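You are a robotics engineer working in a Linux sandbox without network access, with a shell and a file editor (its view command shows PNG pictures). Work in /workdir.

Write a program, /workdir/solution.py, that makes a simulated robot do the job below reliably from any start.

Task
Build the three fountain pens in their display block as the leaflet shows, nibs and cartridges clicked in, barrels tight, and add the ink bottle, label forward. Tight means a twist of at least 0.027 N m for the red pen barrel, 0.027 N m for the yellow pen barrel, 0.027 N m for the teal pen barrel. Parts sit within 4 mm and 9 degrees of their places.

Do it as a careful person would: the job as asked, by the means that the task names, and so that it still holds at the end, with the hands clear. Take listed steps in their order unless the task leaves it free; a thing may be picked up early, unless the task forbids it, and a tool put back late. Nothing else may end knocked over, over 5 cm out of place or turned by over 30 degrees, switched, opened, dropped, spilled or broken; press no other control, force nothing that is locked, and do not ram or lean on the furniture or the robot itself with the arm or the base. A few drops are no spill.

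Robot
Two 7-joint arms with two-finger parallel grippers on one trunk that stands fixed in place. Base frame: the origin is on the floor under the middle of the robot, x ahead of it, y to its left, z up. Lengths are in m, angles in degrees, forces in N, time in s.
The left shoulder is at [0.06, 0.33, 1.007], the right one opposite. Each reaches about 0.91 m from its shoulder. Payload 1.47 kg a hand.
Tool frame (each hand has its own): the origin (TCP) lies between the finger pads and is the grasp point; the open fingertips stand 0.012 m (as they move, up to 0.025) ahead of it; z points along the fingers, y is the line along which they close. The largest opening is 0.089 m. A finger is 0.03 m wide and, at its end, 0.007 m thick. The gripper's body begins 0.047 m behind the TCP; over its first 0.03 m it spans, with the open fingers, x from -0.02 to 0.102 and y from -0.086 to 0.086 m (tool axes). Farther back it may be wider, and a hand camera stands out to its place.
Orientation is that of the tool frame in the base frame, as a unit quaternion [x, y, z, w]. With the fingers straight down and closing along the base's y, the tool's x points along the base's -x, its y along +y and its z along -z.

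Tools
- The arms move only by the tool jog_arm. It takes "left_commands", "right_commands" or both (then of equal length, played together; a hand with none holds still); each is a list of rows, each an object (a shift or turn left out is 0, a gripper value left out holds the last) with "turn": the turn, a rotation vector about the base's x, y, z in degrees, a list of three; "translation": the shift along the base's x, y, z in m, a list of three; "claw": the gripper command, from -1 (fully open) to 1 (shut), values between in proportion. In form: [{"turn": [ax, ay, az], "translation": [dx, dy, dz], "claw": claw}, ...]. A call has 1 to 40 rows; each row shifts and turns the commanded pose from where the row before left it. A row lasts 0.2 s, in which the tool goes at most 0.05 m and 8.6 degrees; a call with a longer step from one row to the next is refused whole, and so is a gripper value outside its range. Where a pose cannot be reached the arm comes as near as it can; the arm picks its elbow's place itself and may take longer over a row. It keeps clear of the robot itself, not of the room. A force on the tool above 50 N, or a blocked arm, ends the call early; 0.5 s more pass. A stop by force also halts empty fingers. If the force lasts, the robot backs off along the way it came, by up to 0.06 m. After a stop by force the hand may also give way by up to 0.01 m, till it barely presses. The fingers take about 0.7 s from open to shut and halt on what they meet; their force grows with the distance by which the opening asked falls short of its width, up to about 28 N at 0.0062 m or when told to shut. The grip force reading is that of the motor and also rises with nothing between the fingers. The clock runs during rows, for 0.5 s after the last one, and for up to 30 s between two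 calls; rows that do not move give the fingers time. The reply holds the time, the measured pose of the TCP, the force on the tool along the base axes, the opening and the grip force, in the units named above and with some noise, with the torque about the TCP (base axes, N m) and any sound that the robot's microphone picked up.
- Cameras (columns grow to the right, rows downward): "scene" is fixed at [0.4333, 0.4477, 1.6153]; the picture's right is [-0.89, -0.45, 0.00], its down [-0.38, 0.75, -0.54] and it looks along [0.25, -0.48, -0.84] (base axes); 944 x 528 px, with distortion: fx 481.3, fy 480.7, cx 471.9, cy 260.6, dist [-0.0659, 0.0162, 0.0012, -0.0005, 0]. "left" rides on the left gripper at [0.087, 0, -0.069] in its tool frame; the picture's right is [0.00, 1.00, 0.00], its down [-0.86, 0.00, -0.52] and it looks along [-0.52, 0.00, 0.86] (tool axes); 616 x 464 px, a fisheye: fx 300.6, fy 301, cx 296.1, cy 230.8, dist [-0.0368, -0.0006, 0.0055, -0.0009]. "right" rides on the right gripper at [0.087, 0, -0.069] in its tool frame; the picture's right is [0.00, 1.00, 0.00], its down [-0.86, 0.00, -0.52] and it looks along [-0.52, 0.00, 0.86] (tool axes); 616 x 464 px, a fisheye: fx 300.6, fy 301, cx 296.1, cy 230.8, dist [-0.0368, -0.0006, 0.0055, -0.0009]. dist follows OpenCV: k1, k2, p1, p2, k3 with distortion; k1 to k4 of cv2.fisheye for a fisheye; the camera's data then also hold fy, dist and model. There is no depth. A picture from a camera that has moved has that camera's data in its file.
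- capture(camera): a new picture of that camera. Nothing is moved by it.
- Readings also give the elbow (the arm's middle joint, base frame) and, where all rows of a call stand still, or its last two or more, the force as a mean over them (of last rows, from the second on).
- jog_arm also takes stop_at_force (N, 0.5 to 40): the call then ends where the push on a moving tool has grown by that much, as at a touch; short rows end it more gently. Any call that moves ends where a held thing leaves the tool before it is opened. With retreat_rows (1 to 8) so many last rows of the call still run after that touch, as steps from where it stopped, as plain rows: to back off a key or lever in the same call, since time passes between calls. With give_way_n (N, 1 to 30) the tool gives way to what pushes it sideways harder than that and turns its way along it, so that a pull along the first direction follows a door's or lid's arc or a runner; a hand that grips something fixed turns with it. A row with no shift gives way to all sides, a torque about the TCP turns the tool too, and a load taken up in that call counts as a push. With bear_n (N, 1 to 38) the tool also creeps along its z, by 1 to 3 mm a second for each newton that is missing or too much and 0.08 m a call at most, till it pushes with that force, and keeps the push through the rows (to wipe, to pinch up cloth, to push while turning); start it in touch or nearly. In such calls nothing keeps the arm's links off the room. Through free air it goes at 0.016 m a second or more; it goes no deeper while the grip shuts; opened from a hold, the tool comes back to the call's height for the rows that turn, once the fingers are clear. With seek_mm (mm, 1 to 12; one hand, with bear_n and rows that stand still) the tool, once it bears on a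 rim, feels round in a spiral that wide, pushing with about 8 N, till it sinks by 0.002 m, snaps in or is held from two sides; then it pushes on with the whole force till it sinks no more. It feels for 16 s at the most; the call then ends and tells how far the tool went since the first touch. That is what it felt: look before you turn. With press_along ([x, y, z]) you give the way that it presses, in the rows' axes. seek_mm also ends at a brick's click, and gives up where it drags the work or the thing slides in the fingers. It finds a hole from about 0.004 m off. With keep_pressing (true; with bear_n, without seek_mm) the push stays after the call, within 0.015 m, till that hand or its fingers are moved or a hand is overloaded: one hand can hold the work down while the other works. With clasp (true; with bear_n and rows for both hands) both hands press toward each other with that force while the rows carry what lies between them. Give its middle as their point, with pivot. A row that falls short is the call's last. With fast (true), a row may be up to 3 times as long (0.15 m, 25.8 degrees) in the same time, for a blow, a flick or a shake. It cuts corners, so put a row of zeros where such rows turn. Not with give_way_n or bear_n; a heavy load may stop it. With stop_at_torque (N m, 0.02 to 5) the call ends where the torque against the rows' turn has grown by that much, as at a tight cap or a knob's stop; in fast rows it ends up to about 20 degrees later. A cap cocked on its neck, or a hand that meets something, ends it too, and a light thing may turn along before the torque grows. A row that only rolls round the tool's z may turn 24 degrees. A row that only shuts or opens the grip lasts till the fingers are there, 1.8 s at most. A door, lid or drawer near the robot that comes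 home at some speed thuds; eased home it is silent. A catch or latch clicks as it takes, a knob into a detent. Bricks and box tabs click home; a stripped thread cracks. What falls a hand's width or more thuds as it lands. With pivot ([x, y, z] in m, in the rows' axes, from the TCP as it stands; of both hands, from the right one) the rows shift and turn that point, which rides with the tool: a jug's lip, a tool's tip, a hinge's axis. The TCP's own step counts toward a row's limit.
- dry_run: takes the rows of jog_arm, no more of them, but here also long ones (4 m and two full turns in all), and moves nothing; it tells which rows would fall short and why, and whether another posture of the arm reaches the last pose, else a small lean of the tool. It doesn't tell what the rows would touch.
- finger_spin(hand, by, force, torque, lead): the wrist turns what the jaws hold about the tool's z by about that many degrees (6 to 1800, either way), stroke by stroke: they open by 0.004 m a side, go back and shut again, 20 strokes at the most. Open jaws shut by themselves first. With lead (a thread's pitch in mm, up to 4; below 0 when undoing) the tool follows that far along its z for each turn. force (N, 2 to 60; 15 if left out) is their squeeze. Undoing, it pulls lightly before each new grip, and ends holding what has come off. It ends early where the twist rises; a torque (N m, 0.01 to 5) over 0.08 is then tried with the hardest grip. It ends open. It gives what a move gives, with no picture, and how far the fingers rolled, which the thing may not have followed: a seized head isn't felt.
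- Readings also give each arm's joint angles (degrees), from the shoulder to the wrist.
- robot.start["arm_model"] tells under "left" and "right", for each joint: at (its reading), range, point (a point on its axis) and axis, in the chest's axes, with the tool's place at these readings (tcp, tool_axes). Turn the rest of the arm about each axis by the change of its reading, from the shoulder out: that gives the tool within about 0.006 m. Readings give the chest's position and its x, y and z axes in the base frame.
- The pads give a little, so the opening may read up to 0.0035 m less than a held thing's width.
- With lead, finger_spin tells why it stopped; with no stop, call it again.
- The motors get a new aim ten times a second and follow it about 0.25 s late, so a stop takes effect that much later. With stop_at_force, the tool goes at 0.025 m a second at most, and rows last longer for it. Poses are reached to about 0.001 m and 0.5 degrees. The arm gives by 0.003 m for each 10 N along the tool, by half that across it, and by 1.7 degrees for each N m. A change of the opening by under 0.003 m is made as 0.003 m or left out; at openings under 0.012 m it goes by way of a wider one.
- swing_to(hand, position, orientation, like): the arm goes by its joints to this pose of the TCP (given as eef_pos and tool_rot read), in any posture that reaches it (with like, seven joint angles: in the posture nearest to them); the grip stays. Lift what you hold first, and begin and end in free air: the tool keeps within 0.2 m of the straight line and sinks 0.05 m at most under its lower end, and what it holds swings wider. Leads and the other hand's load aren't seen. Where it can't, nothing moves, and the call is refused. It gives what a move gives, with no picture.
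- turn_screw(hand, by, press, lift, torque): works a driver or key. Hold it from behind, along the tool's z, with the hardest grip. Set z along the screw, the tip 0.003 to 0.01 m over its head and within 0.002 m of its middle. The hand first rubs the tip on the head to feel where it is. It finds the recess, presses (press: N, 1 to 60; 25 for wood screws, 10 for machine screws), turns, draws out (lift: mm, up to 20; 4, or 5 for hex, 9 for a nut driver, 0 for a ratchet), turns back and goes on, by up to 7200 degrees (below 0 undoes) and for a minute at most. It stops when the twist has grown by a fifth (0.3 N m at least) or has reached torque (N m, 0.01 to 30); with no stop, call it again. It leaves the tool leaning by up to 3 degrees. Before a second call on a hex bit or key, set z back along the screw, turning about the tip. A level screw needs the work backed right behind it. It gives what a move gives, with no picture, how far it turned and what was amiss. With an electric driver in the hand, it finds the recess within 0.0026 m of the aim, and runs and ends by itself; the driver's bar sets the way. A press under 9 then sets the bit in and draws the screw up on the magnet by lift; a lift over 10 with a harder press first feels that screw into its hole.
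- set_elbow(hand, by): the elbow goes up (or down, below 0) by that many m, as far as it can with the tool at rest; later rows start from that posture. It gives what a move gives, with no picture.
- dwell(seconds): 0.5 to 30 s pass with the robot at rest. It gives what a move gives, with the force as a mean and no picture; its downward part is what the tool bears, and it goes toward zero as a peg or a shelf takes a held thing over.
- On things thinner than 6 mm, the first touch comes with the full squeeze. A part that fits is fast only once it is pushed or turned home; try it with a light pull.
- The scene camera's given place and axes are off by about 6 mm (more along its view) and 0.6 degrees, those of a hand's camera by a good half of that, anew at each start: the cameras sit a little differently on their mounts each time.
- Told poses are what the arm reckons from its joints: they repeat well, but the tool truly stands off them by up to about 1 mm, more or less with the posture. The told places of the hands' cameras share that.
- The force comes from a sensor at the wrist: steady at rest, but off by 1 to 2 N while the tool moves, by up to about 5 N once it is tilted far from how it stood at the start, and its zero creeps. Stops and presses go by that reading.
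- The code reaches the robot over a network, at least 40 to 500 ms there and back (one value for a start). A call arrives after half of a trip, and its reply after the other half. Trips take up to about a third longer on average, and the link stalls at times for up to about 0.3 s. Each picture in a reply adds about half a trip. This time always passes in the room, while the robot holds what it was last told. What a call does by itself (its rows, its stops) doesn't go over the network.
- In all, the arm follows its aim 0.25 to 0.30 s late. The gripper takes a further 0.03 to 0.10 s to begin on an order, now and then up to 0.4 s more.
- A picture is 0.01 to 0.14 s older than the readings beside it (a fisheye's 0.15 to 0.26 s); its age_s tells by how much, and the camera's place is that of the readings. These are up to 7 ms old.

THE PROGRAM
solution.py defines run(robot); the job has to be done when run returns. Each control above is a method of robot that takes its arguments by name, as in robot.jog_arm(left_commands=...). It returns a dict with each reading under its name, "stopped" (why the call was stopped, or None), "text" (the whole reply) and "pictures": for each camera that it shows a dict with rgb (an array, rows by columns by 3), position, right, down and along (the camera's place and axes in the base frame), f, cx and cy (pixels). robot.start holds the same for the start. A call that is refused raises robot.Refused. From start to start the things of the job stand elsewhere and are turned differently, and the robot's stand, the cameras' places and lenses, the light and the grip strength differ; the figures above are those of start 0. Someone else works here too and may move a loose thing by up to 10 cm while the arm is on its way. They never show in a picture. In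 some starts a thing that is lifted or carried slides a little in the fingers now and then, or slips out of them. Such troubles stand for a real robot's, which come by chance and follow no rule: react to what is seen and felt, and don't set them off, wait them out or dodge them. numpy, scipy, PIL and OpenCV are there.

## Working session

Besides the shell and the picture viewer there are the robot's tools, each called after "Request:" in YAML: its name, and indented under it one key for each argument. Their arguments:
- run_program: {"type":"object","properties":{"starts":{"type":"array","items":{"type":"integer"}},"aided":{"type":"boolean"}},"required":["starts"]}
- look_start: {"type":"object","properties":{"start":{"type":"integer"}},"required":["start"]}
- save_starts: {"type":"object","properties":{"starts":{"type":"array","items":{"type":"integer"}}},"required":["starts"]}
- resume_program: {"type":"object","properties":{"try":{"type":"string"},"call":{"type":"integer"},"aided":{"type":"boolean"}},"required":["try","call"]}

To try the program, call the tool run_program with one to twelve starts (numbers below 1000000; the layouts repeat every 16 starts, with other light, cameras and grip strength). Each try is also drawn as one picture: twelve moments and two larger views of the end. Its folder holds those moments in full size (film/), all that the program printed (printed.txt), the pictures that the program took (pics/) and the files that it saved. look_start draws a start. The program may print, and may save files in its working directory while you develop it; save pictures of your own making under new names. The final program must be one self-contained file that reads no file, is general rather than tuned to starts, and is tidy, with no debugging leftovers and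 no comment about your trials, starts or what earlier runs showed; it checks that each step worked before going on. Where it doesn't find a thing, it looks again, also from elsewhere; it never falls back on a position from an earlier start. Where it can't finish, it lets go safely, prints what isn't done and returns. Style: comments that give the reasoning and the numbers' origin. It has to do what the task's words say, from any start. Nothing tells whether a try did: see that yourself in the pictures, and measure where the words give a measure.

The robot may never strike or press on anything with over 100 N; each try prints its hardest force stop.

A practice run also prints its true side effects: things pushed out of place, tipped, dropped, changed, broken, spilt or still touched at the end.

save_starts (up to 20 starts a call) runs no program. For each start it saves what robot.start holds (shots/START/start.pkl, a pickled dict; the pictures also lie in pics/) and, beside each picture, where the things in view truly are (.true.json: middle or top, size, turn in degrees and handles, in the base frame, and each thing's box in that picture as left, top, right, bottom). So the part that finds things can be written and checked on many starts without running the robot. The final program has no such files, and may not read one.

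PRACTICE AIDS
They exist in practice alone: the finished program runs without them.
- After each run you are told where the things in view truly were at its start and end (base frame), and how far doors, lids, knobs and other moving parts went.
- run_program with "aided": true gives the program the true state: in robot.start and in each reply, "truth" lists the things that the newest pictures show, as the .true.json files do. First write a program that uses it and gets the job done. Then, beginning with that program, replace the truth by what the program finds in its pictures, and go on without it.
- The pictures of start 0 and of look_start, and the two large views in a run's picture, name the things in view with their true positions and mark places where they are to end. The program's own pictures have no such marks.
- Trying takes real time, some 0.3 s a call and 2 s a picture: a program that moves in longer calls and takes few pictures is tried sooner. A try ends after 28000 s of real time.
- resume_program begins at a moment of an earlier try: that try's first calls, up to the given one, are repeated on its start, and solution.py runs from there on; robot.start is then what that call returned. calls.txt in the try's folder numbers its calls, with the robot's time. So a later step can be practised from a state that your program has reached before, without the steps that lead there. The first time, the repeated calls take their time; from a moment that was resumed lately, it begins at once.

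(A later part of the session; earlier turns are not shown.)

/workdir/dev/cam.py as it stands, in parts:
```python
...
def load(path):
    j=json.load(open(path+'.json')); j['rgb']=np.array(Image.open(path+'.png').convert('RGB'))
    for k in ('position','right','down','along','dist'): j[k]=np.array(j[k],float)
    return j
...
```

```bash
cd /workdir; grep -n "=====\|NOTE\|LOC.*Block" runs/040_start0/log.txt | cut -c1-170 | sed -n 1,110p
```

```text
1:===== rack of caps and nibs survey
7:  LOC 1 Block True [ 0.7726  0.0077 -3.9015] err [-2.4 -0.3  0.1]
19:===== rack of barrels and cartridges survey
26:  LOC 8 Block True [ 0.7819  0.0117 -4.2273] err [ 6.9  3.7 -0.2]
37:===== teal cap add_part
49:  LOC 15 Block True [ 0.7727  0.0097 -3.728 ] err [-2.3  1.7  0.3]
53:===== teal cap seat
58:  LOC 16 Block True [ 0.7739  0.011  -3.9917] err [-1.1  3.   0. ]
62:===== yellow cap add_part
74:NOTE DROP yellow cap carry [0.703 0.07  0.877]
75:NOTE UNFINISHED yellow cap add_part the held thing left the tool
87:  LOC 20 Block True [ 0.778   0.0102 -4.0278] err [ 3.   2.2 -0. ]
96:  LOC 25 Block True [ 0.7749  0.0102 -3.8954] err [-0.1  2.2  0.1]
99:NOTE   saw y cap 0.85 [0.736 0.177 0.75 ] az 43 tilt 91 err [-0.  2.  2.] T 133.0 90
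102:NOTE UNFINISHED yellow cap add_part the left hand fell short
108:  LOC 29 Block True [ 0.775   0.0072 -3.8016] err [-0.  -0.8  0.2]
111:NOTE   saw y cap 0.72 [0.736 0.176 0.75 ] az 43 tilt 86 err [-0.  1.  2.] T 133.0 90
114:NOTE UNFINISHED yellow cap add_part the left hand fell short
115:NOTE   grip l aside 60 lean 35 skew 0.03 up 121 hold 0.046 False
122:NOTE UNFINISHED yellow cap add_part stopped in row 3 (left hand): the held thing left the tool; the commanded pose is now the measured one
134:  LOC 32 Block True [ 0.7778  0.01   -4.0338] err [ 2.8  2.  -0. ]
143:  LOC 37 Block True [ 0.7748  0.0094 -3.7126] err [-0.2  1.4  0.3]
146:NOTE   saw y cap 0.71 [0.762 0.16  0.749] az 38 tilt 86 err [-1.  3. -0.] T -52.0 90
149:NOTE UNFINISHED yellow cap add_part the left hand fell short
150:NOTE   grip l aside 50 lean 30 skew 0.07 up 116 hold 0.046 False
168:  LOC 41 Block True [ 0.7756  0.0089 -3.83  ] err [0.6 0.9 0.2]
171:NOTE   saw y cap 0.78 [0.572 0.32  0.749] az -116 tilt 86 err [-0.  2.  1.] T -26.0 90
173:NOTE   grip l aside -120 lean -20 skew 0.03 up 66 hold 0.035 True
183:  LOC 42 Block True [ 0.7732  0.0098 -3.6974] err [-1.8  1.8  0.3]
205:  LOC 46 Block True [ 0.7745  0.0104 -3.6639] err [-0.5  2.4  0.3]
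208:NOTE   saw y cap 0.50 [0.776 0.041 0.78 ] az -125 tilt 1 err [-1.  4. -1.] T 41.0 0
209:NOTE RECOVERED yellow cap in pen
210:===== yellow cap seat
215:  LOC 47 Block True [ 0.774   0.0097 -3.7456] err [-1.   1.7  0.3]
219:===== red cap add_part
231:  LOC 49 Block True [ 0.7742  0.0105 -3.6375] err [-0.8  2.5  0.4]
235:NOTE DROP red cap peck [0.779 0.101 0.826]
236:NOTE UNFINISHED red cap add_part it slipped from the fingers
248:  LOC 52 Block True [ 0.7777  0.0101 -3.9945] err [2.7 2.1 0. ]
257:  LOC 57 Block True [ 0.774   0.0093 -3.6978] err [-1.   1.3  0.3]
260:NOTE   saw r cap 0.26 [0.779 0.099 0.779] az 67 tilt 1 err [ 1.  1. -2.] T -92.0 0
261:NOTE RECOVERED red cap in pen
262:===== red cap seat
267:  LOC 58 Block True [ 0.7739  0.0099 -3.7552] err [-1.1  1.9  0.2]
271:===== teal nib add_part
283:  LOC 60 Block True [ 0.7735  0.0099 -3.7066] err [-1.5  1.9  0.3]
286:===== teal nib click_in
292:===== yellow nib add_part
304:  LOC 62 Block True [ 0.7734  0.0105 -3.6336] err [-1.6  2.5  0.4]
307:===== yellow nib click_in
313:===== red nib add_part
325:  LOC 64 Block True [ 0.773   0.0098 -3.6832] err [-2.   1.8  0.3]
328:===== red nib click_in
361:NOTE UNFINISHED red nib click_in it does not click
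368:  LOC 65 Block True [ 0.7741  0.0102 -3.7552] err [-0.9  2.2  0.2]
372:NOTE UNFINISHED red nib click_in it was not between the fingers
379:  LOC 66 Block True [ 0.7752  0.0114 -3.6496] err [0.2 3.4 0.4]
383:NOTE UNFINISHED red nib click_in it was not between the fingers
390:  LOC 67 Block True [ 0.7742  0.0102 -3.7103] err [-0.8  2.2  0.3]
394:NOTE UNFINISHED red nib click_in it was not between the fingers
398:NOTE FAILED red nib
399:===== yellow cartridge add_part
410:NOTE DROP yellow cartridge carry [ 0.703 -0.037  0.903]
411:NOTE UNFINISHED yellow cartridge add_part the held thing left the tool
423:  LOC 71 Block True [ 0.7781  0.0103 -4.0362] err [ 3.1  2.3 -0. ]
433:  LOC 76 Block True [ 0.7763  0.0074 -4.2263] err [ 1.3 -0.6 -0.2]
436:NOTE   saw y cartridge 0.72 [ 0.706 -0.083  0.743] az 82 tilt 91 err [ 1.  1. -1.] T -6.0 90
439:NOTE UNFINISHED yellow cartridge add_part the right hand fell short
440:NOTE UNFINISHED yellow cartridge add_part there is no room for the fingers where it lies
451:  LOC 79 Block True [ 0.7775  0.0102 -3.9808] err [2.5 2.2 0. ]
460:  LOC 84 Block True [ 0.7747  0.0089 -4.2382] err [-0.3  0.9 -0.2]
463:NOTE   saw y cartridge 0.73 [ 0.706 -0.082  0.742] az 84 tilt 89 err [ 1.  2. -2.] T -6.0 90
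466:NOTE UNFINISHED yellow cartridge add_part the right hand fell short
467:NOTE UNFINISHED yellow cartridge add_part there is no room for the fingers where it lies
478:  LOC 87 Block True [ 0.7782  0.0105 -4.0332] err [ 3.2  2.5 -0. ]
487:  LOC 92 Block True [ 0.7757  0.0082 -4.2436] err [ 0.7  0.2 -0.2]
490:NOTE   saw y cartridge 0.74 [ 0.706 -0.082  0.742] az 83 tilt 90 err [ 1.  2. -2.] T -6.0 90
493:NOTE UNFINISHED yellow cartridge add_part the right hand fell short
494:NOTE UNFINISHED yellow cartridge add_part there is no room for the fingers where it lies
497:NOTE FAILED yellow cartridge
498:===== teal cartridge add_part
509:NOTE DROP teal cartridge carry [ 0.693 -0.218  0.853]
510:NOTE UNFINISHED teal cartridge add_part the held thing left the tool
522:  LOC 96 Block True [ 0.7779  0.0103 -3.9958] err [2.9 2.3 0. ]
531:  LOC 101 Block True [ 0.7774  0.0103 -4.1164] err [ 2.4  2.3 -0.1]
534:NOTE   saw t cartridge 0.78 [ 0.694 -0.216  0.765] az -2 tilt 5 err [ 1.  2. -4.] T -100.0 0
535:NOTE RECOVERED teal cartridge in slot
547:  LOC 103 Block True [ 0.7751  0.0092 -3.8851] err [0.1 1.2 0.1]
554:===== teal cartridge click_in
561:===== teal barrel add_part
573:  LOC 105 Block True [ 0.7755  0.0086 -3.9555] err [0.5 0.6 0. ]
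582:===== teal barrel tighten
587:  LOC 106 Block True [ 0.7753  0.0089 -4.0527] err [ 0.3  0.9 -0.1]
638:===== ink bottle add_bottle
653:  LOC 109 Block True [ 0.7762  0.0106 -4.5283] err [ 1.2  2.6 -0.5]
```

View /workdir/runs/040_start0/film.png

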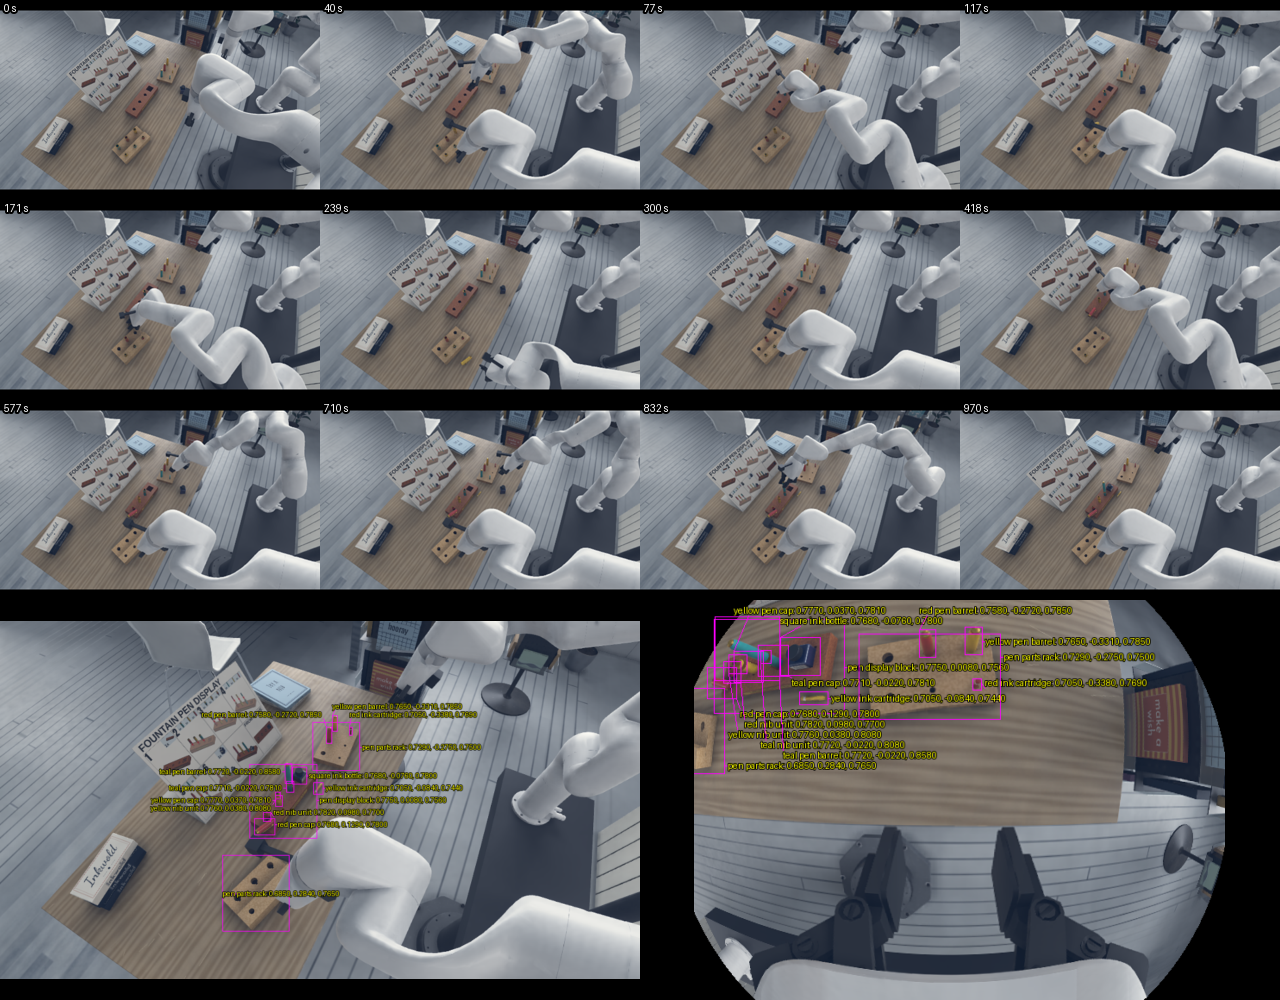

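```bash
cd /workdir; sed -n '205,218p;262,270p;313,362p' runs/040_start0/log.txt | cut -c1-250
```

```text
  LOC 46 Block True [ 0.7745  0.0104 -3.6639] err [-0.5  2.4  0.3]
  SEARCH SteppedRack [  0.6824   0.2772 -14.1443] 0.3
  LOC 46 SteppedRack True [  0.6854   0.2889 -14.1251] err [ 0.4  5.9 -0.1]
NOTE   saw y cap 0.50 [0.776 0.041 0.78 ] az -125 tilt 1 err [-1.  4. -1.] T 41.0 0
NOTE RECOVERED yellow cap in pen
===== yellow cap seat
seat/face_pen/take_arm/go_home/_play2 l 318.7 p [0.5548 0.2996 0.9954] foot 0.9954 e [-0.2 -0.4  0.4] F [-0.1, 0.1, 0.5] M [-0.01, 0.01, 0.0] g 0.0227 0.0 q [ 108   28 -114  123   35   52  -21]  
seat/face_pen/release/_play2 l 322.9 p [0.5552 0.3    0.9954] foot 0.9954 e [-0.2 -0.1  0. ] F [-0.4, 0.3, 0.4] M [-0.04, -0.04, -0.01] g 0.0276 0.0 q [  4 -10   0 125  -2  45   5]  
seat/face_pen/sight/stand_off/_play2 l 326.4 p [0.697  0.0725 0.845 ] foot 0.8450 e [ 0.1  0.  -0. ] F [-0.2, 0.2, 1.2] M [0.0, 0.06, -0.01] g 0.0276 0.0 q [ 17  31   4 107 -11   8   9]  
  SEARCH Block [ 0.774   0.0097 -3.7456] 0.9
  LOC 47 Block True [ 0.774   0.0097 -3.7456] err [-1.   1.7  0.3]
seat/_play2 l 328.4 p [0.776  0.0392 0.8344] foot 0.8344 e [ 0.  -0.5  0.4] F [-0.1, 1.0, 1.2] M [-0.07, 0.1, -0.09] g 0.0276 0.1 q [ 20  45   2  90 -11   0   9]  
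seat/_play2 l 329.5 p [0.776  0.0396 0.8336] foot 0.8336 e [ 0.1  0.1 -0.5] F [0.1, 0.6, 1.2] M [-0.02, 0.13, -0.06] g 0.0056 0.0 q [ 20  45   2  90 -11   0   9]  
seat/feel/_play2 l 331.6 p [0.7768 0.0396 0.8127] foot 0.8127 e [0.8 0.1 5.7] F [0.1, 0.6, 1.7] M [-0.02, 0.13, -0.06] g 0.0052 0.3 q [ 20  48   1  90 -11  -2  10] STOP 
===== red cap seat
seat/face_pen/take_arm/go_home/_play2 l 382.8 p [0.5545 0.3005 0.9949] foot 0.9949 e [-0.5  0.5 -0.1] F [-0.4, 0.0, 0.6] M [0.0, -0.01, 0.0] g 0.03 0.0 q [ 106   30 -113  123   37   54  -23]  
seat/face_pen/release/_play2 l 387.4 p [0.5554 0.3005 0.9944] foot 0.9944 e [ 0.   0.  -0.2] F [-0.3, 0.0, 0.9] M [0.0, 0.01, 0.01] g 0.0268 0.1 q [  3  -9   1 125  -2  45   5]  
seat/face_pen/sight/stand_off/_play2 l 390.4 p [0.698  0.1254 0.8453] foot 0.8453 e [-0.2  0.1  0.3] F [-0.1, 0.2, 0.9] M [-0.01, 0.06, -0.02] g 0.0268 0.0 q [ 14  28   4 112  -8   6   7]  
  SEARCH Block [ 0.7739  0.0099 -3.7552] 0.81
  LOC 58 Block True [ 0.7739  0.0099 -3.7552] err [-1.1  1.9  0.2]
seat/_play2 l 393.3 p [0.7801 0.0987 0.8342] foot 0.8342 e [ 0.3 -1.1  0.2] F [-0.3, 0.4, 1.3] M [-0.01, 0.11, -0.03] g 0.0268 0.1 q [16 42  1 96 -8 -4  7]  
seat/_play2 l 394.3 p [0.7802 0.0988 0.8341] foot 0.8341 e [ 0.3 -0.7  0.1] F [0.0, 0.4, 1.4] M [0.0, 0.15, -0.03] g 0.006 0.0 q [16 42  1 96 -8 -4  7]  
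seat/feel/_play2 l 396.6 p [0.7798 0.0983 0.8124] foot 0.8124 e [-0.1 -1.2  5.4] F [-0.1, 0.1, 1.7] M [0.0, 0.14, -0.01] g 0.0048 0.0 q [17 45  0 96 -8 -6  8] STOP 
===== red nib add_part
add_part/fetch/take_arm/go_home/_play2 l 457.1 p [0.5549 0.2999 0.9946] foot 0.9946 e [-0.1 -0.1 -0.4] F [0.1, -0.3, 0.6] M [0.05, 0.07, 0.02] g 0.03 0.2 q [ 42 -12 -36 125 -12  46  12]  
add_part/fetch/release/_play2 l 459.6 p [0.5552 0.2995 0.9949] foot 0.9949 e [0.1 0.1 0.3] F [-0.4, 0.0, 0.6] M [0.01, -0.01, 0.01] g 0.03 0.0 q [  3 -10   1 125  -1  45   4]  
add_part/fetch/sight/stand_off/_play2 l 462.4 p [0.5703 0.2727 0.8495] foot 0.8495 e [-0.3  1.1 -0.5] F [-0.2, 0.0, 0.3] M [0.03, 0.02, 0.01] g 0.03 0.0 q [ 14   4  -6 138  47  14 -64]  
  SEARCH SteppedRack [  0.6838   0.2861 -14.4253] 0.47
  LOC 63 SteppedRack True [  0.6838   0.2861 -14.4253] err [-1.2  2.1 -0.4]
add_part/fetch/take/_play2 l 464.4 p [0.637  0.2361 0.8137] foot 0.8137 e [ 0.1 -0.1  0.7] F [0.1, 0.2, 0.5] M [0.0, 0.05, -0.01] g 0.03 0.0 q [ 13  20  -2 123  48  12 -62]  
add_part/fetch/take/feel/_play2 l 466.1 p [0.6369 0.2361 0.7977] foot 0.7977 e [-0.1 -0.1  0.7] F [0.3, 0.1, 0.6] M [0.03, 0.1, -0.02] g 0.03 0.1 q [ 11  22   1 122  51  10 -66]  
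add_part/fetch/take/_play2 l 467.2 p [0.6368 0.2359 0.7981] foot 0.7981 e [-0.2 -0.3  1.1] F [0.1, -0.1, 1.7] M [-0.02, 0.09, -0.03] g 0.0108 28.4 q [ 11  22   1 122  51  10 -66]  
add_part/fetch/_play2 l 468.4 p [0.6371 0.236  0.8275] foot 0.7934 e [ 0.1 -0.2  0.5] F [0.4, 0.4, 0.7] M [-0.01, 0.11, -0.04] g 0.0108 27.9 q [ 14  18  -4 123  45  14 -59]  
part/fetch/insert/sight/stand_off/_play2 l 471.0 p [0.7036 0.1252 0.8542] foot 0.8201 e [0.2 0.7 0.1] F [-0.2, 0.3, 0.8] M [-0.01, 0.04, -0.02] g 0.0108 27.8 q [ 32  30 -16 104  20  18 -14]  
  SEARCH Block [ 0.773   0.0098 -3.6832] 0.94
  LOC 64 Block True [ 0.773   0.0098 -3.6832] err [-2.   1.8  0.3]
add_part/fetch/insert/_play2 l 472.5 p [0.7787 0.0994 0.8549] foot 0.8208 e [-0.1 -0.3  0.8] F [0.0, 0.4, 1.1] M [-0.02, 0.08, -0.04] g 0.0108 28.2 q [ 30  45 -17  80  21  28 -13]  
add_part/fetch/insert/peck/feel/_play2 l 474.9 p [0.7788 0.0998 0.822 ] foot 0.7879 e [ 0.   0.2 -0.1] F [-0.1, 0.2, 0.7] M [0.0, 0.06, -0.01] g 0.0108 27.4 q [ 30  47 -15  80  22  25 -14]  
===== red nib click_in
click_in/click/_play2 l 476.2 p [0.7773 0.1    0.8158] foot 0.7817 e [-0.5  0.1 -0.3] F [0.1, 0.3, 0.5] M [-0.02, 0.07, -0.02] g 0.0108 27.9 q [ 29  48 -15  81  22  24 -14]  
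click_in/click/_play2 l 477.5 p [0.7777 0.1001 0.8095] foot 0.7754 e [-0.2  0.1 -0.6] F [-0.3, 0.3, 0.6] M [-0.01, 0.01, -0.01] g 0.0108 27.9 q [ 29  48 -14  81  22  23 -14]  
click_in/click/_play2 l 478.7 p [0.7772 0.1006 0.8038] foot 0.7697 e [-0.5  0.5 -0.3] F [-0.2, -0.1, 1.0] M [0.04, 0.07, 0.02] g 0.0108 28.2 q [ 29  49 -14  81  22  22 -14]  
click_in/click/_play2 l 480.0 p [0.7778 0.1003 0.7982] foot 0.7641 e [-0.1  0.4  0.1] F [0.0, 0.4, 0.8] M [-0.03, 0.06, -0.03] g 0.0108 28.1 q [ 29  49 -14  81  22  22 -14]  
click_in/click/_play2 l 481.3 p [0.7778 0.1002 0.7924] foot 0.7583 e [0.2 0.4 0.3] F [-0.3, 0.0, 1.1] M [0.03, 0.06, 0.01] g 0.0108 27.9 q [ 29  50 -14  81  23  21 -14]  
click_in/click/_play2 l 482.5 p [0.7777 0.1003 0.7859] foot 0.7518 e [ 0.3  0.4 -0.2] F [-0.2, 0.1, 0.7] M [0.01, 0.04, 0.0] g 0.0108 28.1 q [ 28  51 -13  81  23  21 -15]  
click_in/click/_play2 l 483.8 p [0.7777 0.0998 0.7839] foot 0.7498 e [ 0.5 -0.   3.8] F [-1.4, 0.7, 5.7] M [0.04, 0.16, 0.0] g 0.0108 27.6 q [ 28  51 -13  81  23  20 -15]  
click_in/click/_play2 l 485.1 p [0.7792 0.0989 0.7836] foot 0.7496 e [ 2.1 -1.3  9.6] F [-1.4, 0.7, 10.7] M [0.01, 0.17, -0.02] g 0.0108 27.9 q [ 28  51 -13  81  23  19 -15]  
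click_in/click/_play2 l 486.3 p [0.7802 0.0987 0.7836] foot 0.7496 e [ 4.4 -2.4 15.6] F [-0.8, -0.4, 14.5] M [-0.07, 0.13, -0.02] g 0.0108 28.5 q [ 28  51 -12  81  23  18 -15]  
click_in/click/_play2 l 487.6 p [0.779  0.0995 0.7837] foot 0.7496 e [ 0.2 -0.3 -0.3] F [0.1, -0.3, 1.8] M [-0.04, 0.06, -0.01] g 0.0108 27.7 q [ 28  51 -13  81  23  20 -14]  
click_in/click/_play2 l 489.1 p [0.7788 0.1001 0.7841] foot 0.7500 e [0.  0.3 0.1] F [-0.1, 0.0, 0.7] M [0.02, 0.05, 0.0] g 0.0104 28.0 q [ 28  51 -13  81  23  20 -14]  
click_in/click/_play2 l 490.3 p [0.7791 0.0999 0.7839] foot 0.7499 e [ 1.2 -0.1  6. ] F [-1.6, 0.8, 6.7] M [-0.01, 0.07, -0.02] g 0.0104 28.2 q [ 28  51 -13  81  23  20 -15]  
click_in/click/_play2 l 491.6 p [0.7798 0.0997 0.7838] foot 0.7498 e [ 3.1 -0.8 11.9] F [-2.3, 0.8, 11.7] M [0.0, -0.01, 0.0] g 0.0104 28.1 q [ 28  51 -13  81  23  19 -15]  
click_in/click/_play2 l 492.9 p [0.7804 0.0992 0.7838] foot 0.7498 e [ 5.3 -1.8 17.9] F [-3.1, 0.8, 17.1] M [0.02, 0.03, 0.0] g 0.0104 27.5 q [ 28  51 -12  82  23  18 -15]  
click_in/click/_play2 l 494.1 p [0.7803 0.0993 0.7836] foot 0.7496 e [ 7.3 -2.7 23.7] F [-1.9, 0.3, 22.3] M [-0.01, -0.06, -0.01] g 0.0104 27.9 q [ 28  51 -12  82  23  17 -16]  
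click_in/click/_play2 l 495.8 p [0.7786 0.0997 0.7842] foot 0.7501 e [-0.2 -0.4  0.2] F [1.2, -0.1, 1.4] M [0.02, 0.05, 0.0] g 0.0104 28.2 q [ 28  51 -13  81  22  20 -14]  
click_in/click/_play2 l 497.3 p [0.7783 0.0996 0.7837] foot 0.7496 e [-0.5 -0.5 -0.3] F [0.3, -0.2, 1.5] M [0.03, 0.08, 0.01] g 0.0108 27.9 q [ 28  51 -13  81  22  20 -14]  
click_in/click/_play2 l 498.5 p [0.7788 0.0996 0.7836] foot 0.7495 e [ 0.9 -0.8  5.6] F [-1.6, 0.1, 6.3] M [0.0, 0.12, -0.02] g 0.0108 28.2 q [ 28  51 -13  81  22  20 -14]  
click_in/click/_play2 l 499.8 p [0.7793 0.0995 0.7833] foot 0.7493 e [ 2.7 -1.1 11.4] F [-1.3, 0.4, 11.1] M [-0.01, 0.01, -0.01] g 0.0108 27.6 q [ 28  51 -12  81  22  19 -15]  
click_in/click/_play2 l 501.1 p [0.7797 0.0993 0.7831] foot 0.7491 e [ 4.7 -1.7 17.2] F [-2.9, 0.8, 17.3] M [-0.03, 0.02, -0.02] g 0.0108 28.0 q [ 28  51 -12  82  23  18 -15]  
click_in/click/_play2 l 502.3 p [0.7799 0.0986 0.7825] foot 0.7485 e [ 6.8 -2.9 22.6] F [-2.1, -0.5, 21.8] M [-0.05, -0.05, -0.01] g 0.0108 28.4 q [ 28  51 -12  82  23  16 -15]  
click_in/click/_play2 l 503.6 p [0.7799 0.0986 0.781 ] foot 0.7470 e [ 8.9 -3.8 27.1] F [0.4, -0.6, 24.6] M [-0.11, -0.17, 0.0] g 0.0108 28.1 q [ 28  51 -11  83  23  15 -16]  
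click_in/click/_play2 l 504.9 p [0.7794 0.0985 0.78  ] foot 0.7459 e [10.5 -4.9 32. ] F [0.8, -1.4, 29.0] M [-0.13, -0.11, -0.02] g 0.0108 28.1 q [ 27  51 -11  84  23  14 -16]  
click_in/click/_play2 l 506.7 p [0.7782 0.0995 0.7806] foot 0.7465 e [-0.1 -0.1  0.3] F [-0.3, -0.6, 1.9] M [0.02, 0.02, 0.01] g 0.0108 28.2 q [ 28  51 -12  81  22  20 -14]  
click_in/click/_play2 l 508.2 p [0.7779 0.0999 0.7804] foot 0.7463 e [-0.4  0.3  0.1] F [-0.4, 0.1, 1.5] M [-0.02, 0.07, -0.02] g 0.0108 27.5 q [ 28  51 -12  81  22  20 -14]  
click_in/click/_play2 l 509.5 p [0.7782 0.0998 0.7802] foot 0.7461 e [ 0.9 -0.   5.9] F [-2.4, 1.0, 7.6] M [0.09, 0.15, 0.01] g 0.0108 27.5 q [ 28  51 -12  81  22  19 -14]  
click_in/click/_play2 l 510.7 p [0.7787 0.0997 0.78  ] foot 0.7460 e [ 2.5 -0.5 11.8] F [-3.7, 1.3, 12.8] M [0.07, 0.09, 0.01] g 0.0108 28.2 q [ 28  51 -12  81  22  18 -14]  
click_in/click/_play2 l 512.0 p [0.7791 0.0996 0.7801] foot 0.7461 e [ 4.3 -1.  17.9] F [-3.8, 0.9, 18.1] M [0.01, 0.06, -0.01] g 0.0108 28.4 q [ 28  51 -12  82  22  18 -15]  
click_in/click/_play2 l 513.3 p [0.7793 0.0995 0.7799] foot 0.7459 e [ 6.3 -1.6 23.7] F [-5.0, 1.5, 24.1] M [0.0, 0.08, -0.03] g 0.0108 28.1 q [ 27  51 -11  82  22  17 -15]  
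click_in/click/_play2 l 514.5 p [0.7793 0.0995 0.7798] foot 0.7458 e [ 8.2 -2.2 29.6] F [-4.4, 1.6, 29.0] M [0.04, 0.06, -0.01] g 0.0108 27.3 q [ 27  51 -11  83  22  16 -15]  
click_in/click/_play2 l 516.4 p [0.7777 0.1001 0.7804] foot 0.7463 e [-0.2  0.2  0.2] F [0.5, 0.2, 1.4] M [-0.04, 0.04, -0.04] g 0.0108 28.2 q [ 28  51 -12  81  21  19 -14]  
click_in/click/_play2 l 518.1 p [0.778  0.0992 0.7806] foot 0.7465 e [ 0.1 -0.7  0.4] F [-0.1, -0.5, 2.4] M [-0.02, 0.08, -0.01] g 0.0108 28.0 q [ 28  51 -12  81  21  20 -14]  
NOTE UNFINISHED red nib click_in it does not click
red nib: it does not click
```

```bash
cd /workdir; grep -n -B2 "fell short" runs/040_start*/log.txt | grep -v "NOTE\|^--" | cut -c1-270 | head -60
```

```text
runs/040_start0/log.txt-100-_part/_rrun/find/take_arm/go_home/_play2 l 137.6 p [0.6421 0.0946 0.9176] foot 0.9176 e [  87.1 -205.4  -77.4] F [-0.2, -0.1, 0.8] M [0.03, 0.0, 0.01] g 0.03 0.0 q [  10   65   64   33  118  -79 -163]  ['left hand out of reach, approached as 
runs/040_start0/log.txt-101-_part/_rrun/find/take_arm/go_home/_play2 l 138.6 p [0.6421 0.0945 0.9178] foot 0.9178 e [  87.1 -205.5  -77.2] F [-0.3, -0.1, 0.7] M [0.03, -0.01, 0.01] g 0.03 0.1 q [  10   65   64   33  118  -79 -163]  
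runs/040_start0/log.txt-112-add_part/_rrun/take_arm/go_home/_play2 l 157.0 p [0.6727 0.1914 0.9192] foot 0.9192 e [ 117.7 -108.6  -75.8] F [-0.6, -0.4, 0.4] M [0.05, -0.08, 0.02] g 0.03 0.0 q [   5   64   46   26  136  -77 -169]  ['left hand out of reach, approached as 
runs/040_start0/log.txt-113-add_part/_rrun/take_arm/go_home/_play2 l 158.1 p [0.6727 0.1914 0.9193] foot 0.9193 e [ 117.7 -108.6  -75.7] F [-0.2, -0.2, 0.7] M [0.03, -0.01, 0.01] g 0.03 0.0 q [   5   64   46   26  136  -77 -169]  
runs/040_start0/log.txt-147-add_part/_rrun/take_arm/go_home/_play2 l 197.5 p [0.6823 0.2006 0.8934] foot 0.8934 e [ 127.3  -99.4 -101.6] F [0.1, -0.6, 0.5] M [0.1, 0.02, 0.03] g 0.03 0.1 q [   0   71   78   30  104  -81 -163]  ['left hand out of reach, approached as far
runs/040_start0/log.txt-148-add_part/_rrun/take_arm/go_home/_play2 l 198.6 p [0.6822 0.2    0.8926] foot 0.8926 e [ 127.2 -100.  -102.4] F [-0.5, 0.0, 0.5] M [0.01, -0.05, 0.0] g 0.03 0.0 q [   0   71   78   30  104  -81 -163]  
runs/040_start0/log.txt-437-add_part/_rrun/take_arm/go_home/_play2 r 607.0 p [ 0.6447 -0.0674  0.8952] foot 0.8952 e [ 89.7 232.6 -99.8] F [1.3, 0.9, -0.2] M [-0.14, 0.19, -0.02] g 0.03 0.0 q [  27   64  -24   25 -154  -71  170]  ['right hand out of reach, approached as
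runs/040_start0/log.txt-438-add_part/_rrun/take_arm/go_home/_play2 r 608.0 p [ 0.6448 -0.0673  0.8954] foot 0.8954 e [ 89.8 232.7 -99.6] F [1.2, 1.0, -0.2] M [-0.14, 0.17, -0.02] g 0.03 0.0 q [  27   64  -24   25 -154  -71  170]  
runs/040_start0/log.txt-464-add_part/_rrun/take_arm/go_home/_play2 r 631.8 p [ 0.6438 -0.1065  0.93  ] foot 0.9300 e [ 88.8 193.5 -65. ] F [1.2, 1.1, -0.2] M [-0.16, 0.18, -0.04] g 0.038 0.1 q [  26   63  -36   23 -145  -78  172]  ['right hand out of reach, approached a
runs/040_start0/log.txt-465-add_part/_rrun/take_arm/go_home/_play2 r 632.8 p [ 0.6437 -0.1065  0.9299] foot 0.9299 e [ 88.7 193.5 -65.1] F [1.2, 1.0, -0.2] M [-0.13, 0.18, -0.03] g 0.038 0.0 q [  26   63  -36   23 -145  -78  172]  
runs/040_start0/log.txt-491-add_part/_rrun/take_arm/go_home/_play2 r 657.1 p [ 0.6441 -0.1054  0.9211] foot 0.9211 e [ 89.1 194.6 -73.9] F [0.9, 0.8, -0.4] M [-0.11, 0.12, -0.04] g 0.046 0.0 q [  26   63  -34   24 -147  -77  172]  ['right hand out of reach, approached a
runs/040_start0/log.txt-492-add_part/_rrun/take_arm/go_home/_play2 r 658.2 p [ 0.6441 -0.1055  0.921 ] foot 0.9210 e [ 89.1 194.5 -74. ] F [1.0, 0.9, -0.4] M [-0.12, 0.12, -0.04] g 0.046 0.0 q [  26   63  -34   24 -147  -77  172]  
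runs/040_start1/log.txt-54-seat/face_pen/take_arm/go_home/_play2 l 76.0 p [ 0.7955 -0.0354  0.9804] foot 0.9804 e [ 240.5 -335.4  -14.6] F [-0.9, 0.3, 0.3] M [-0.02, -0.08, 0.01] g 0.0228 0.1 q [ 30  65 -18  23  19  61  -4]  ['left hand out of reach, approached as far a
runs/040_start1/log.txt-55-seat/face_pen/take_arm/go_home/_play2 l 77.1 p [ 0.7955 -0.0354  0.9809] foot 0.9809 e [ 240.5 -335.4  -14.1] F [-0.9, 0.2, 0.6] M [0.0, -0.07, 0.01] g 0.0228 0.1 q [ 30  65 -18  23  19  61  -4]  
runs/040_start1/log.txt-292-add_part/_rrun/take_arm/go_home/_play2 l 397.1 p [0.5123 0.2581 0.9769] foot 0.9769 e [-42.7 -41.9 -18.1] F [-0.7, 0.2, 0.2] M [-0.02, -0.08, -0.02] g 0.0207 0.0 q [-162   -8  172  100  176  -51 -172]  ['left hand out of reach, approached as 
runs/040_start1/log.txt-293-add_part/_rrun/take_arm/go_home/_play2 l 398.2 p [0.5123 0.2583 0.9766] foot 0.9766 e [-42.7 -41.7 -18.4] F [-0.7, 0.1, 0.3] M [-0.01, -0.08, -0.01] g 0.0207 0.1 q [-162   -8  172  100  176  -51 -172]  
runs/040_start1/log.txt-321-add_part/fetch/take_arm/go_home/_play2 l 447.2 p [0.5129 0.257  0.9766] foot 0.9766 e [-42.1 -43.  -18.4] F [-0.4, 0.1, -0.2] M [-0.01, -0.06, -0.01] g 0.0207 0.0 q [-161   -8  172   99  176  -51 -172]  ['left hand out of reach, approached as
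runs/040_start1/log.txt-322-add_part/fetch/take_arm/go_home/_play2 l 448.2 p [0.5125 0.2569 0.9765] foot 0.9765 e [-42.5 -43.1 -18.5] F [-0.5, 0.1, 0.0] M [0.0, -0.06, -0.01] g 0.0207 0.1 q [-161   -8  172   99  176  -51 -172]  
runs/040_start1/log.txt-843-tighten/face_pen/take_arm/go_home/_play2 r 1280.1 p [0.7909 0.0248 0.9825] foot 0.9825 e [235.9 324.8 -12.5] F [1.6, 0.0, 0.6] M [-0.03, 0.25, 0.05] g 0.0228 0.1 q [24 62  6 25 -6 62  1]  ['right hand out of reach, approached as far as the ar
runs/040_start1/log.txt-844-tighten/face_pen/take_arm/go_home/_play2 r 1281.2 p [0.791  0.0245 0.9822] foot 0.9822 e [236.  324.5 -12.8] F [1.7, -0.1, 0.4] M [-0.01, 0.25, 0.06] g 0.0228 0.0 q [24 62  6 26 -6 62  1]  
runs/040_start2/log.txt-84-_part/_rrun/find/take_arm/go_home/_play2 r 105.8 p [ 0.6418 -0.0544  0.8655] foot 0.8655 e [  86.8  245.6 -129.5] F [0.0, -0.3, 0.1] M [0.02, -0.02, 0.05] g 0.0888 0.1 q [  31   68  -36   26 -145  -70  171]  ['right hand out of reach, approach
runs/040_start2/log.txt-85-_part/_rrun/find/take_arm/go_home/_play2 r 107.0 p [ 0.6418 -0.0546  0.8654] foot 0.8654 e [  86.8  245.4 -129.6] F [0.0, -0.3, 0.0] M [0.02, -0.02, 0.05] g 0.0888 0.0 q [  31   68  -36   26 -145  -70  171]  
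runs/040_start2/log.txt-106-_part/_rrun/find/take_arm/go_home/_play2 r 147.7 p [ 0.6403 -0.0534  0.8661] foot 0.8661 e [  85.3  246.6 -128.9] F [0.0, -0.4, 0.1] M [0.05, -0.01, 0.04] g 0.0888 0.1 q [  33   68  -44   27 -136  -72  169]  ['right hand out of reach, approac
runs/040_start2/log.txt-107-_part/_rrun/find/take_arm/go_home/_play2 r 148.9 p [ 0.6401 -0.0534  0.8661] foot 0.8661 e [  85.1  246.6 -128.9] F [-0.1, -0.4, 0.1] M [0.04, -0.02, 0.03] g 0.0888 0.0 q [  33   68  -44   27 -136  -72  169]  
runs/040_start2/log.txt-128-_part/_rrun/find/take_arm/go_home/_play2 r 187.4 p [ 0.6433 -0.0557  0.8576] foot 0.8576 e [  88.3  244.3 -137.4] F [-0.1, 0.1, 0.0] M [-0.02, -0.03, 0.01] g 0.0888 0.0 q [  30   68  -32   25 -148  -70  172]  ['right hand out of reach, approa
runs/040_start2/log.txt-129-_part/_rrun/find/take_arm/go_home/_play2 r 188.6 p [ 0.6433 -0.0558  0.8575] foot 0.8575 e [  88.3  244.2 -137.5] F [-0.3, 0.1, 0.1] M [-0.01, -0.05, 0.01] g 0.0888 0.1 q [  30   68  -32   25 -148  -70  172]  
runs/040_start2/log.txt-152-_part/_rrun/find/take_arm/go_home/_play2 l 233.5 p [0.5545 0.2953 0.9945] foot 0.9945 e [-0.5 -4.7 -0.5] F [0.2, -0.5, -1.1] M [0.07, -0.05, 0.01] g 0.03 0.0 q [-168  -16  174   87  176  -56 -171]  ['left hand out of reach, approached as far 
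runs/040_start2/log.txt-153-_part/_rrun/find/take_arm/go_home/_play2 l 234.6 p [0.5543 0.2953 0.9943] foot 0.9943 e [-0.7 -4.7 -0.7] F [0.1, -0.4, -1.0] M [0.06, -0.05, 0.0] g 0.03 0.0 q [-168  -16  174   87  176  -56 -171]  
runs/040_start2/log.txt-164-_part/_rrun/find/take_arm/go_home/_play2 l 253.7 p [0.6762 0.2863 0.9511] foot 0.9511 e [121.2 -13.7 -43.9] F [0.2, -0.5, -0.9] M [0.05, -0.03, 0.01] g 0.03 0.0 q [  -4   61   48   25  135  -80 -169]  ['left hand out of reach, approached as f
runs/040_start2/log.txt-165-_part/_rrun/find/take_arm/go_home/_play2 l 254.7 p [0.6762 0.2864 0.9511] foot 0.9511 e [121.2 -13.6 -43.9] F [0.2, -0.4, -0.8] M [0.04, -0.02, 0.01] g 0.03 0.0 q [  -4   61   48   25  135  -80 -169]  
runs/040_start2/log.txt-178-seat/face_pen/take_arm/go_home/_play2 r 272.9 p [ 0.6404 -0.0542  0.8656] foot 0.8656 e [  85.4  245.8 -129.4] F [-0.1, -0.2, -0.1] M [0.03, -0.04, 0.03] g 0.0888 0.1 q [  31   68  -36   24 -144  -72  171]  ['right hand out of reach, approach
runs/040_start2/log.txt-179-seat/face_pen/take_arm/go_home/_play2 r 274.0 p [ 0.6405 -0.0542  0.8658] foot 0.8658 e [  85.5  245.8 -129.2] F [-0.2, -0.2, 0.0] M [0.03, -0.04, 0.04] g 0.0888 0.1 q [  31   68  -36   24 -144  -72  171]  
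runs/040_start2/log.txt-515-add_part/fetch/stand_in/peck/_play2 r 732.0 p [ 0.7041 -0.3329  0.7954] foot 0.7675 e [1.  1.7 2.5] F [1.7, 1.6, 1.5] M [0.16, -0.13, 0.02] g 0.0072 27.7 q [  1  30  -1 114   4   5  -3]  
runs/040_start2/log.txt-516-add_part/fetch/stand_in/peck/_play2 r 733.0 p [ 0.704  -0.3329  0.7953] foot 0.7674 e [0.9 1.7 2.4] F [1.5, 1.5, 1.8] M [0.17, -0.12, 0.02] g 0.0072 27.9 q [  1  30  -1 114   4   5  -3]  
runs/040_start2/log.txt:518:red cartridge: the right hand fell short
runs/040_start2/log.txt-700-add_part/fetch/stand_in/_play2 r 1030.0 p [ 0.7559 -0.3563  0.8226] foot 0.7748 e [ 2.5 -0.   6.8] F [-1.5, 0.2, 9.1] M [0.08, 0.02, 0.04] g 0.0084 28.1 q [  5  36  -7 100  12  14  -8]  
runs/040_start2/log.txt-701-add_part/fetch/stand_in/_play2 r 1031.0 p [ 0.756  -0.3563  0.8226] foot 0.7748 e [2.5 0.  6.8] F [-1.0, -0.6, 8.6] M [0.05, 0.0, 0.05] g 0.0084 27.7 q [  5  36  -7 100  12  14  -8]  
runs/040_start2/log.txt:703:yellow barrel: the right hand fell short
runs/040_start2/log.txt-705-go_home/_play2 r 1036.0 p [ 0.5525 -0.2994  0.9888] foot 0.9888 e [-2.5  0.6 -6.2] F [-0.5, -0.4, 0.7] M [0.07, -0.07, 0.02] g 0.03 0.1 q [ 14  -9  -9 125  -4  45   6]  
runs/040_start2/log.txt-706-go_home/_play2 r 1037.0 p [ 0.5528 -0.2995  0.9887] foot 0.9887 e [-2.2  0.5 -6.3] F [-0.5, -0.3, 0.7] M [0.06, -0.07, 0.03] g 0.03 0.0 q [ 14  -9  -9 125  -4  45   6]  
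runs/040_start3/log.txt-131-seat/face_pen/take_arm/go_home/_play2 l 175.4 p [0.6366 0.1062 0.9423] foot 0.9423 e [  81.6 -193.8  -52.7] F [0.1, 0.3, 0.0] M [-0.04, -0.02, -0.03] g 0.0299 0.1 q [  15   62   39   24  143  -79 -171]  ['left hand out of reach, approached as
runs/040_start3/log.txt-132-seat/face_pen/take_arm/go_home/_play2 l 176.5 p [0.6366 0.1062 0.9423] foot 0.9423 e [  81.6 -193.8  -52.7] F [0.0, 0.2, 0.1] M [-0.02, -0.01, -0.03] g 0.0299 0.0 q [  15   62   39   24  143  -79 -171]  
runs/040_start3/log.txt-207-lick_in/face_pen/take_arm/go_home/_play2 l 268.5 p [0.6554 0.0433 0.876 ] foot 0.8760 e [ 100.4 -256.7 -119. ] F [-0.3, 0.1, 0.0] M [-0.03, -0.07, -0.04] g 0.0299 0.0 q [  16   72   72   30  101  -76 -150]  ['left hand out of reach, approache
runs/040_start3/log.txt-208-lick_in/face_pen/take_arm/go_home/_play2 l 269.6 p [0.6557 0.0432 0.876 ] foot 0.8760 e [ 100.7 -256.8 -119. ] F [-0.2, 0.0, -0.1] M [0.0, -0.06, -0.03] g 0.0299 0.0 q [  17   72   72   30  101  -76 -150]  
runs/040_start3/log.txt-455-add_part/fetch/take_arm/go_home/_play2 r 599.2 p [ 0.6651 -0.2337  0.9592] foot 0.9592 e [110.1  66.3 -35.8] F [0.4, 0.2, -1.1] M [0.0, -0.03, -0.01] g 0.0299 0.0 q [  18   61  -51   26 -132  -82  168]  ['right hand out of reach, approached a
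runs/040_start3/log.txt-456-add_part/fetch/take_arm/go_home/_play2 r 600.3 p [ 0.665  -0.2339  0.9592] foot 0.9592 e [110.   66.1 -35.8] F [0.5, 0.2, -1.2] M [0.01, 0.0, 0.0] g 0.0299 0.1 q [  17   61  -51   26 -132  -82  168]  
```

```bash
cd /workdir; sed -n '173,190p;271,276p' runs/040_start0/log.txt | cut -c1-250; cat > dev/trk.py <<'E'
import sys,pickle
L=pickle.load(open(sys.argv[1]+'/log.pkl','rb'));last=None
for i,l in enumerate(L):
    t=l['truth'].get(sys.argv[2])
    if t:
        s=(t['centre'],t['yaw'],t['tilt'])
        if s!=last: print(i,l['step'],l['label'],s)
        last=s
E
python3 dev/trk.py runs/040_start0 "red pen cap"; python3 dev/trk.py runs/040_start0 "yellow pen cap"
```

```text
NOTE   grip l aside -120 lean -20 skew 0.03 up 66 hold 0.035 True
add_part/_rrun/take/release/_play2 l 252.6 p [0.5554 0.2999 0.9947] foot 0.9947 e [-0.1  0.1  0.4] F [-0.2, 0.1, 0.5] M [-0.01, -0.01, 0.0] g 0.0279 0.1 q [  2 -10   2 125  -1  44   4]  
add_part/_rrun/take/_play2 l 258.1 p [0.5711 0.3164 0.7896] foot 0.7896 e [0.3 0.1 1. ] F [-0.8, -0.9, -0.2] M [0.13, -0.12, -0.01] g 0.0279 0.1 q [  8  17   1 126 -35  35 -80]  
add_part/_rrun/take/feel/_play2 l 261.2 p [0.5708 0.3163 0.751 ] foot 0.7510 e [-0.1  0.   2.5] F [-0.8, -0.8, 0.4] M [0.09, -0.1, 0.0] g 0.0279 0.0 q [  9  22  -1 126 -39  30 -76] STOP 
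add_part/_rrun/take/_play2 l 262.1 p [0.5707 0.3164 0.7532] foot 0.7532 e [-0.2  0.1  0.3] F [-0.7, -1.1, 0.6] M [0.13, -0.08, 0.0] g 0.0279 0.0 q [  9  22  -1 126 -39  30 -76]  
add_part/_rrun/take/_play2 l 263.1 p [0.5708 0.3164 0.7532] foot 0.7532 e [-0.   0.1  0.2] F [-0.4, -0.8, 0.6] M [0.09, -0.07, -0.01] g 0.0168 28.4 q [  9  22  -1 126 -39  30 -76]  
add_part/_rrun/_play2 l 264.4 p [0.5703 0.3165 0.7837] foot 0.7487 e [-0.5  0.2  0.7] F [-0.5, -0.9, 0.0] M [0.11, -0.08, 0.0] g 0.0168 27.7 q [  8  18   1 126 -36  34 -80]  
add_part/_rrun/go_home/_play2 l 270.1 p [0.5552 0.3003 0.9955] foot 0.9604 e [0.2 0.3 0.5] F [-0.4, -0.1, 0.7] M [0.02, -0.04, 0.02] g 0.0168 27.6 q [  1  -9   3 124  -1  45   4]  
stand_up/stand_in/sight/stand_off/_play2 l 273.4 p [0.6884 0.0746 0.8506] foot 0.8156 e [ 0.2 -0.4  0.6] F [-0.4, 0.7, 1.0] M [-0.05, 0.04, -0.03] g 0.0168 28.0 q [ 18  28   2 113 -14  -2  11]  
  SEARCH Block [ 0.7732  0.0098 -3.6974] 0.8
  LOC 42 Block True [ 0.7732  0.0098 -3.6974] err [-1.8  1.8  0.3]
add_part/_rrun/stand_up/stand_in/_play2 l 276.2 p [0.7707 0.0417 0.8156] foot 0.7806 e [-0.   0.2  0.6] F [0.1, 0.5, 2.0] M [0.07, 0.25, -0.05] g 0.0168 28.0 q [ 29  54 -10  99  -4 -39  11]  
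_rrun/stand_up/stand_in/peck/feel/_play2 l 277.9 p [0.7708 0.0415 0.8054] foot 0.7703 e [ 0.1 -0.1 13.3] F [0.3, 0.3, 2.6] M [0.08, 0.24, -0.03] g 0.0168 28.0 q [ 29  56 -10  98  -4 -40  11] STOP 
part/_rrun/stand_up/stand_in/peck/_play2 l 279.1 p [0.769  0.042  0.8124] foot 0.7773 e [-0.7  0.1  0.3] F [-0.1, 0.7, 1.8] M [0.04, 0.23, -0.08] g 0.0168 28.3 q [ 29  55 -10  99  -4 -40  11]  
_rrun/stand_up/stand_in/peck/feel/_play2 l 280.6 p [0.7695 0.042  0.8055] foot 0.7704 e [ 0.   0.1 13.4] F [0.3, 0.4, 2.5] M [0.06, 0.22, -0.05] g 0.0168 27.9 q [ 29  56 -10  98  -4 -40  11] STOP 
part/_rrun/stand_up/stand_in/peck/_play2 l 281.9 p [0.7713 0.0408 0.8126] foot 0.7775 e [-0.1  0.4  0.5] F [-0.1, 0.6, 1.7] M [0.05, 0.22, -0.07] g 0.0168 27.9 q [ 29  55 -10  98  -4 -39  11]  
_rrun/stand_up/stand_in/peck/feel/_play2 l 283.4 p [0.7717 0.0406 0.8046] foot 0.7695 e [ 0.3  0.1 12.5] F [0.6, -0.1, 1.8] M [0.06, 0.19, -0.01] g 0.0168 27.8 q [ 29  56 -10  97  -4 -40  11] STOP 
part/_rrun/stand_up/stand_in/peck/_play2 l 284.7 p [0.7717 0.0431 0.8126] foot 0.7775 e [0.1 0.3 0.5] F [-0.2, 0.7, 1.9] M [0.06, 0.23, -0.06] g 0.0168 28.2 q [ 28  55 -10  98  -4 -39  11]  
===== teal nib add_part
add_part/fetch/take_arm/go_home/_play2 l 400.4 p [0.5542 0.3003 0.9953] foot 0.9953 e [-0.8  0.3  0.3] F [-0.3, -0.1, 0.2] M [0.02, -0.04, 0.02] g 0.006 0.0 q [  4 -10   0 125  -2  44   5]  
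add_part/fetch/release/_play2 l 401.5 p [0.5551 0.2992 0.9957] foot 0.9957 e [ 0.3 -0.9  0.6] F [-0.3, 0.0, 0.5] M [0.0, -0.02, 0.0] g 0.03 0.0 q [  4 -10   0 125  -2  45   5]  
add_part/fetch/sight/stand_off/_play2 l 404.4 p [0.5923 0.3398 0.8503] foot 0.8503 e [-0.1  0.2  0.3] F [0.5, 1.0, 0.8] M [-0.09, 0.12, -0.08] g 0.03 0.1 q [  7   9 -12 129  50  28 -83]  
  SEARCH SteppedRack [  0.6839   0.2859 -14.0864] 0.7
  LOC 59 SteppedRack True [  0.6839   0.2859 -14.0864] err [-1.1  2.9 -0.1]
0 rack of caps and nibs survey survey/find ([0.712, 0.273, 0.775], -105.0, 0)
15 teal cap add_part add_part/fetch/insert/sight ([0.712, 0.274, 0.775], -105.0, 0)
18 yellow cap add_part add_part/_rrun/find ([0.713, 0.276, 0.775], -104.0, 0)
49 red cap add_part add_part/fetch/insert/sight ([0.706, 0.123, 0.835], -94.0, 1)
50 red cap add_part add_part/_rrun/find ([0.778, 0.098, 0.781], -92.0, 0)
59 teal nib add_part add_part/fetch/sight ([0.774, 0.123, 0.78], 178.0, 90)
65 red nib click_in click_in/face_pen/sight ([0.768, 0.129, 0.78], 158.0, 90)
0 rack of caps and nibs survey survey/find ([0.697, 0.215, 0.775], -105.0, 0)
15 teal cap add_part add_part/fetch/insert/sight ([0.697, 0.216, 0.775], -105.0, 0)
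18 yellow cap add_part add_part/_rrun/find ([0.736, 0.175, 0.748], 133.0, 90)
30 yellow cap add_part add_part/_rrun/find ([0.763, 0.157, 0.749], -52.0, 90)
38 yellow cap add_part add_part/_rrun/find ([0.572, 0.318, 0.748], -26.0, 90)
42 yellow cap add_part add_part/_rrun/stand_up/stand_in/sight ([0.691, 0.073, 0.845], 20.0, 30)
43 yellow cap add_part add_part/_rrun/find ([0.777, 0.037, 0.781], 41.0, 0)
```

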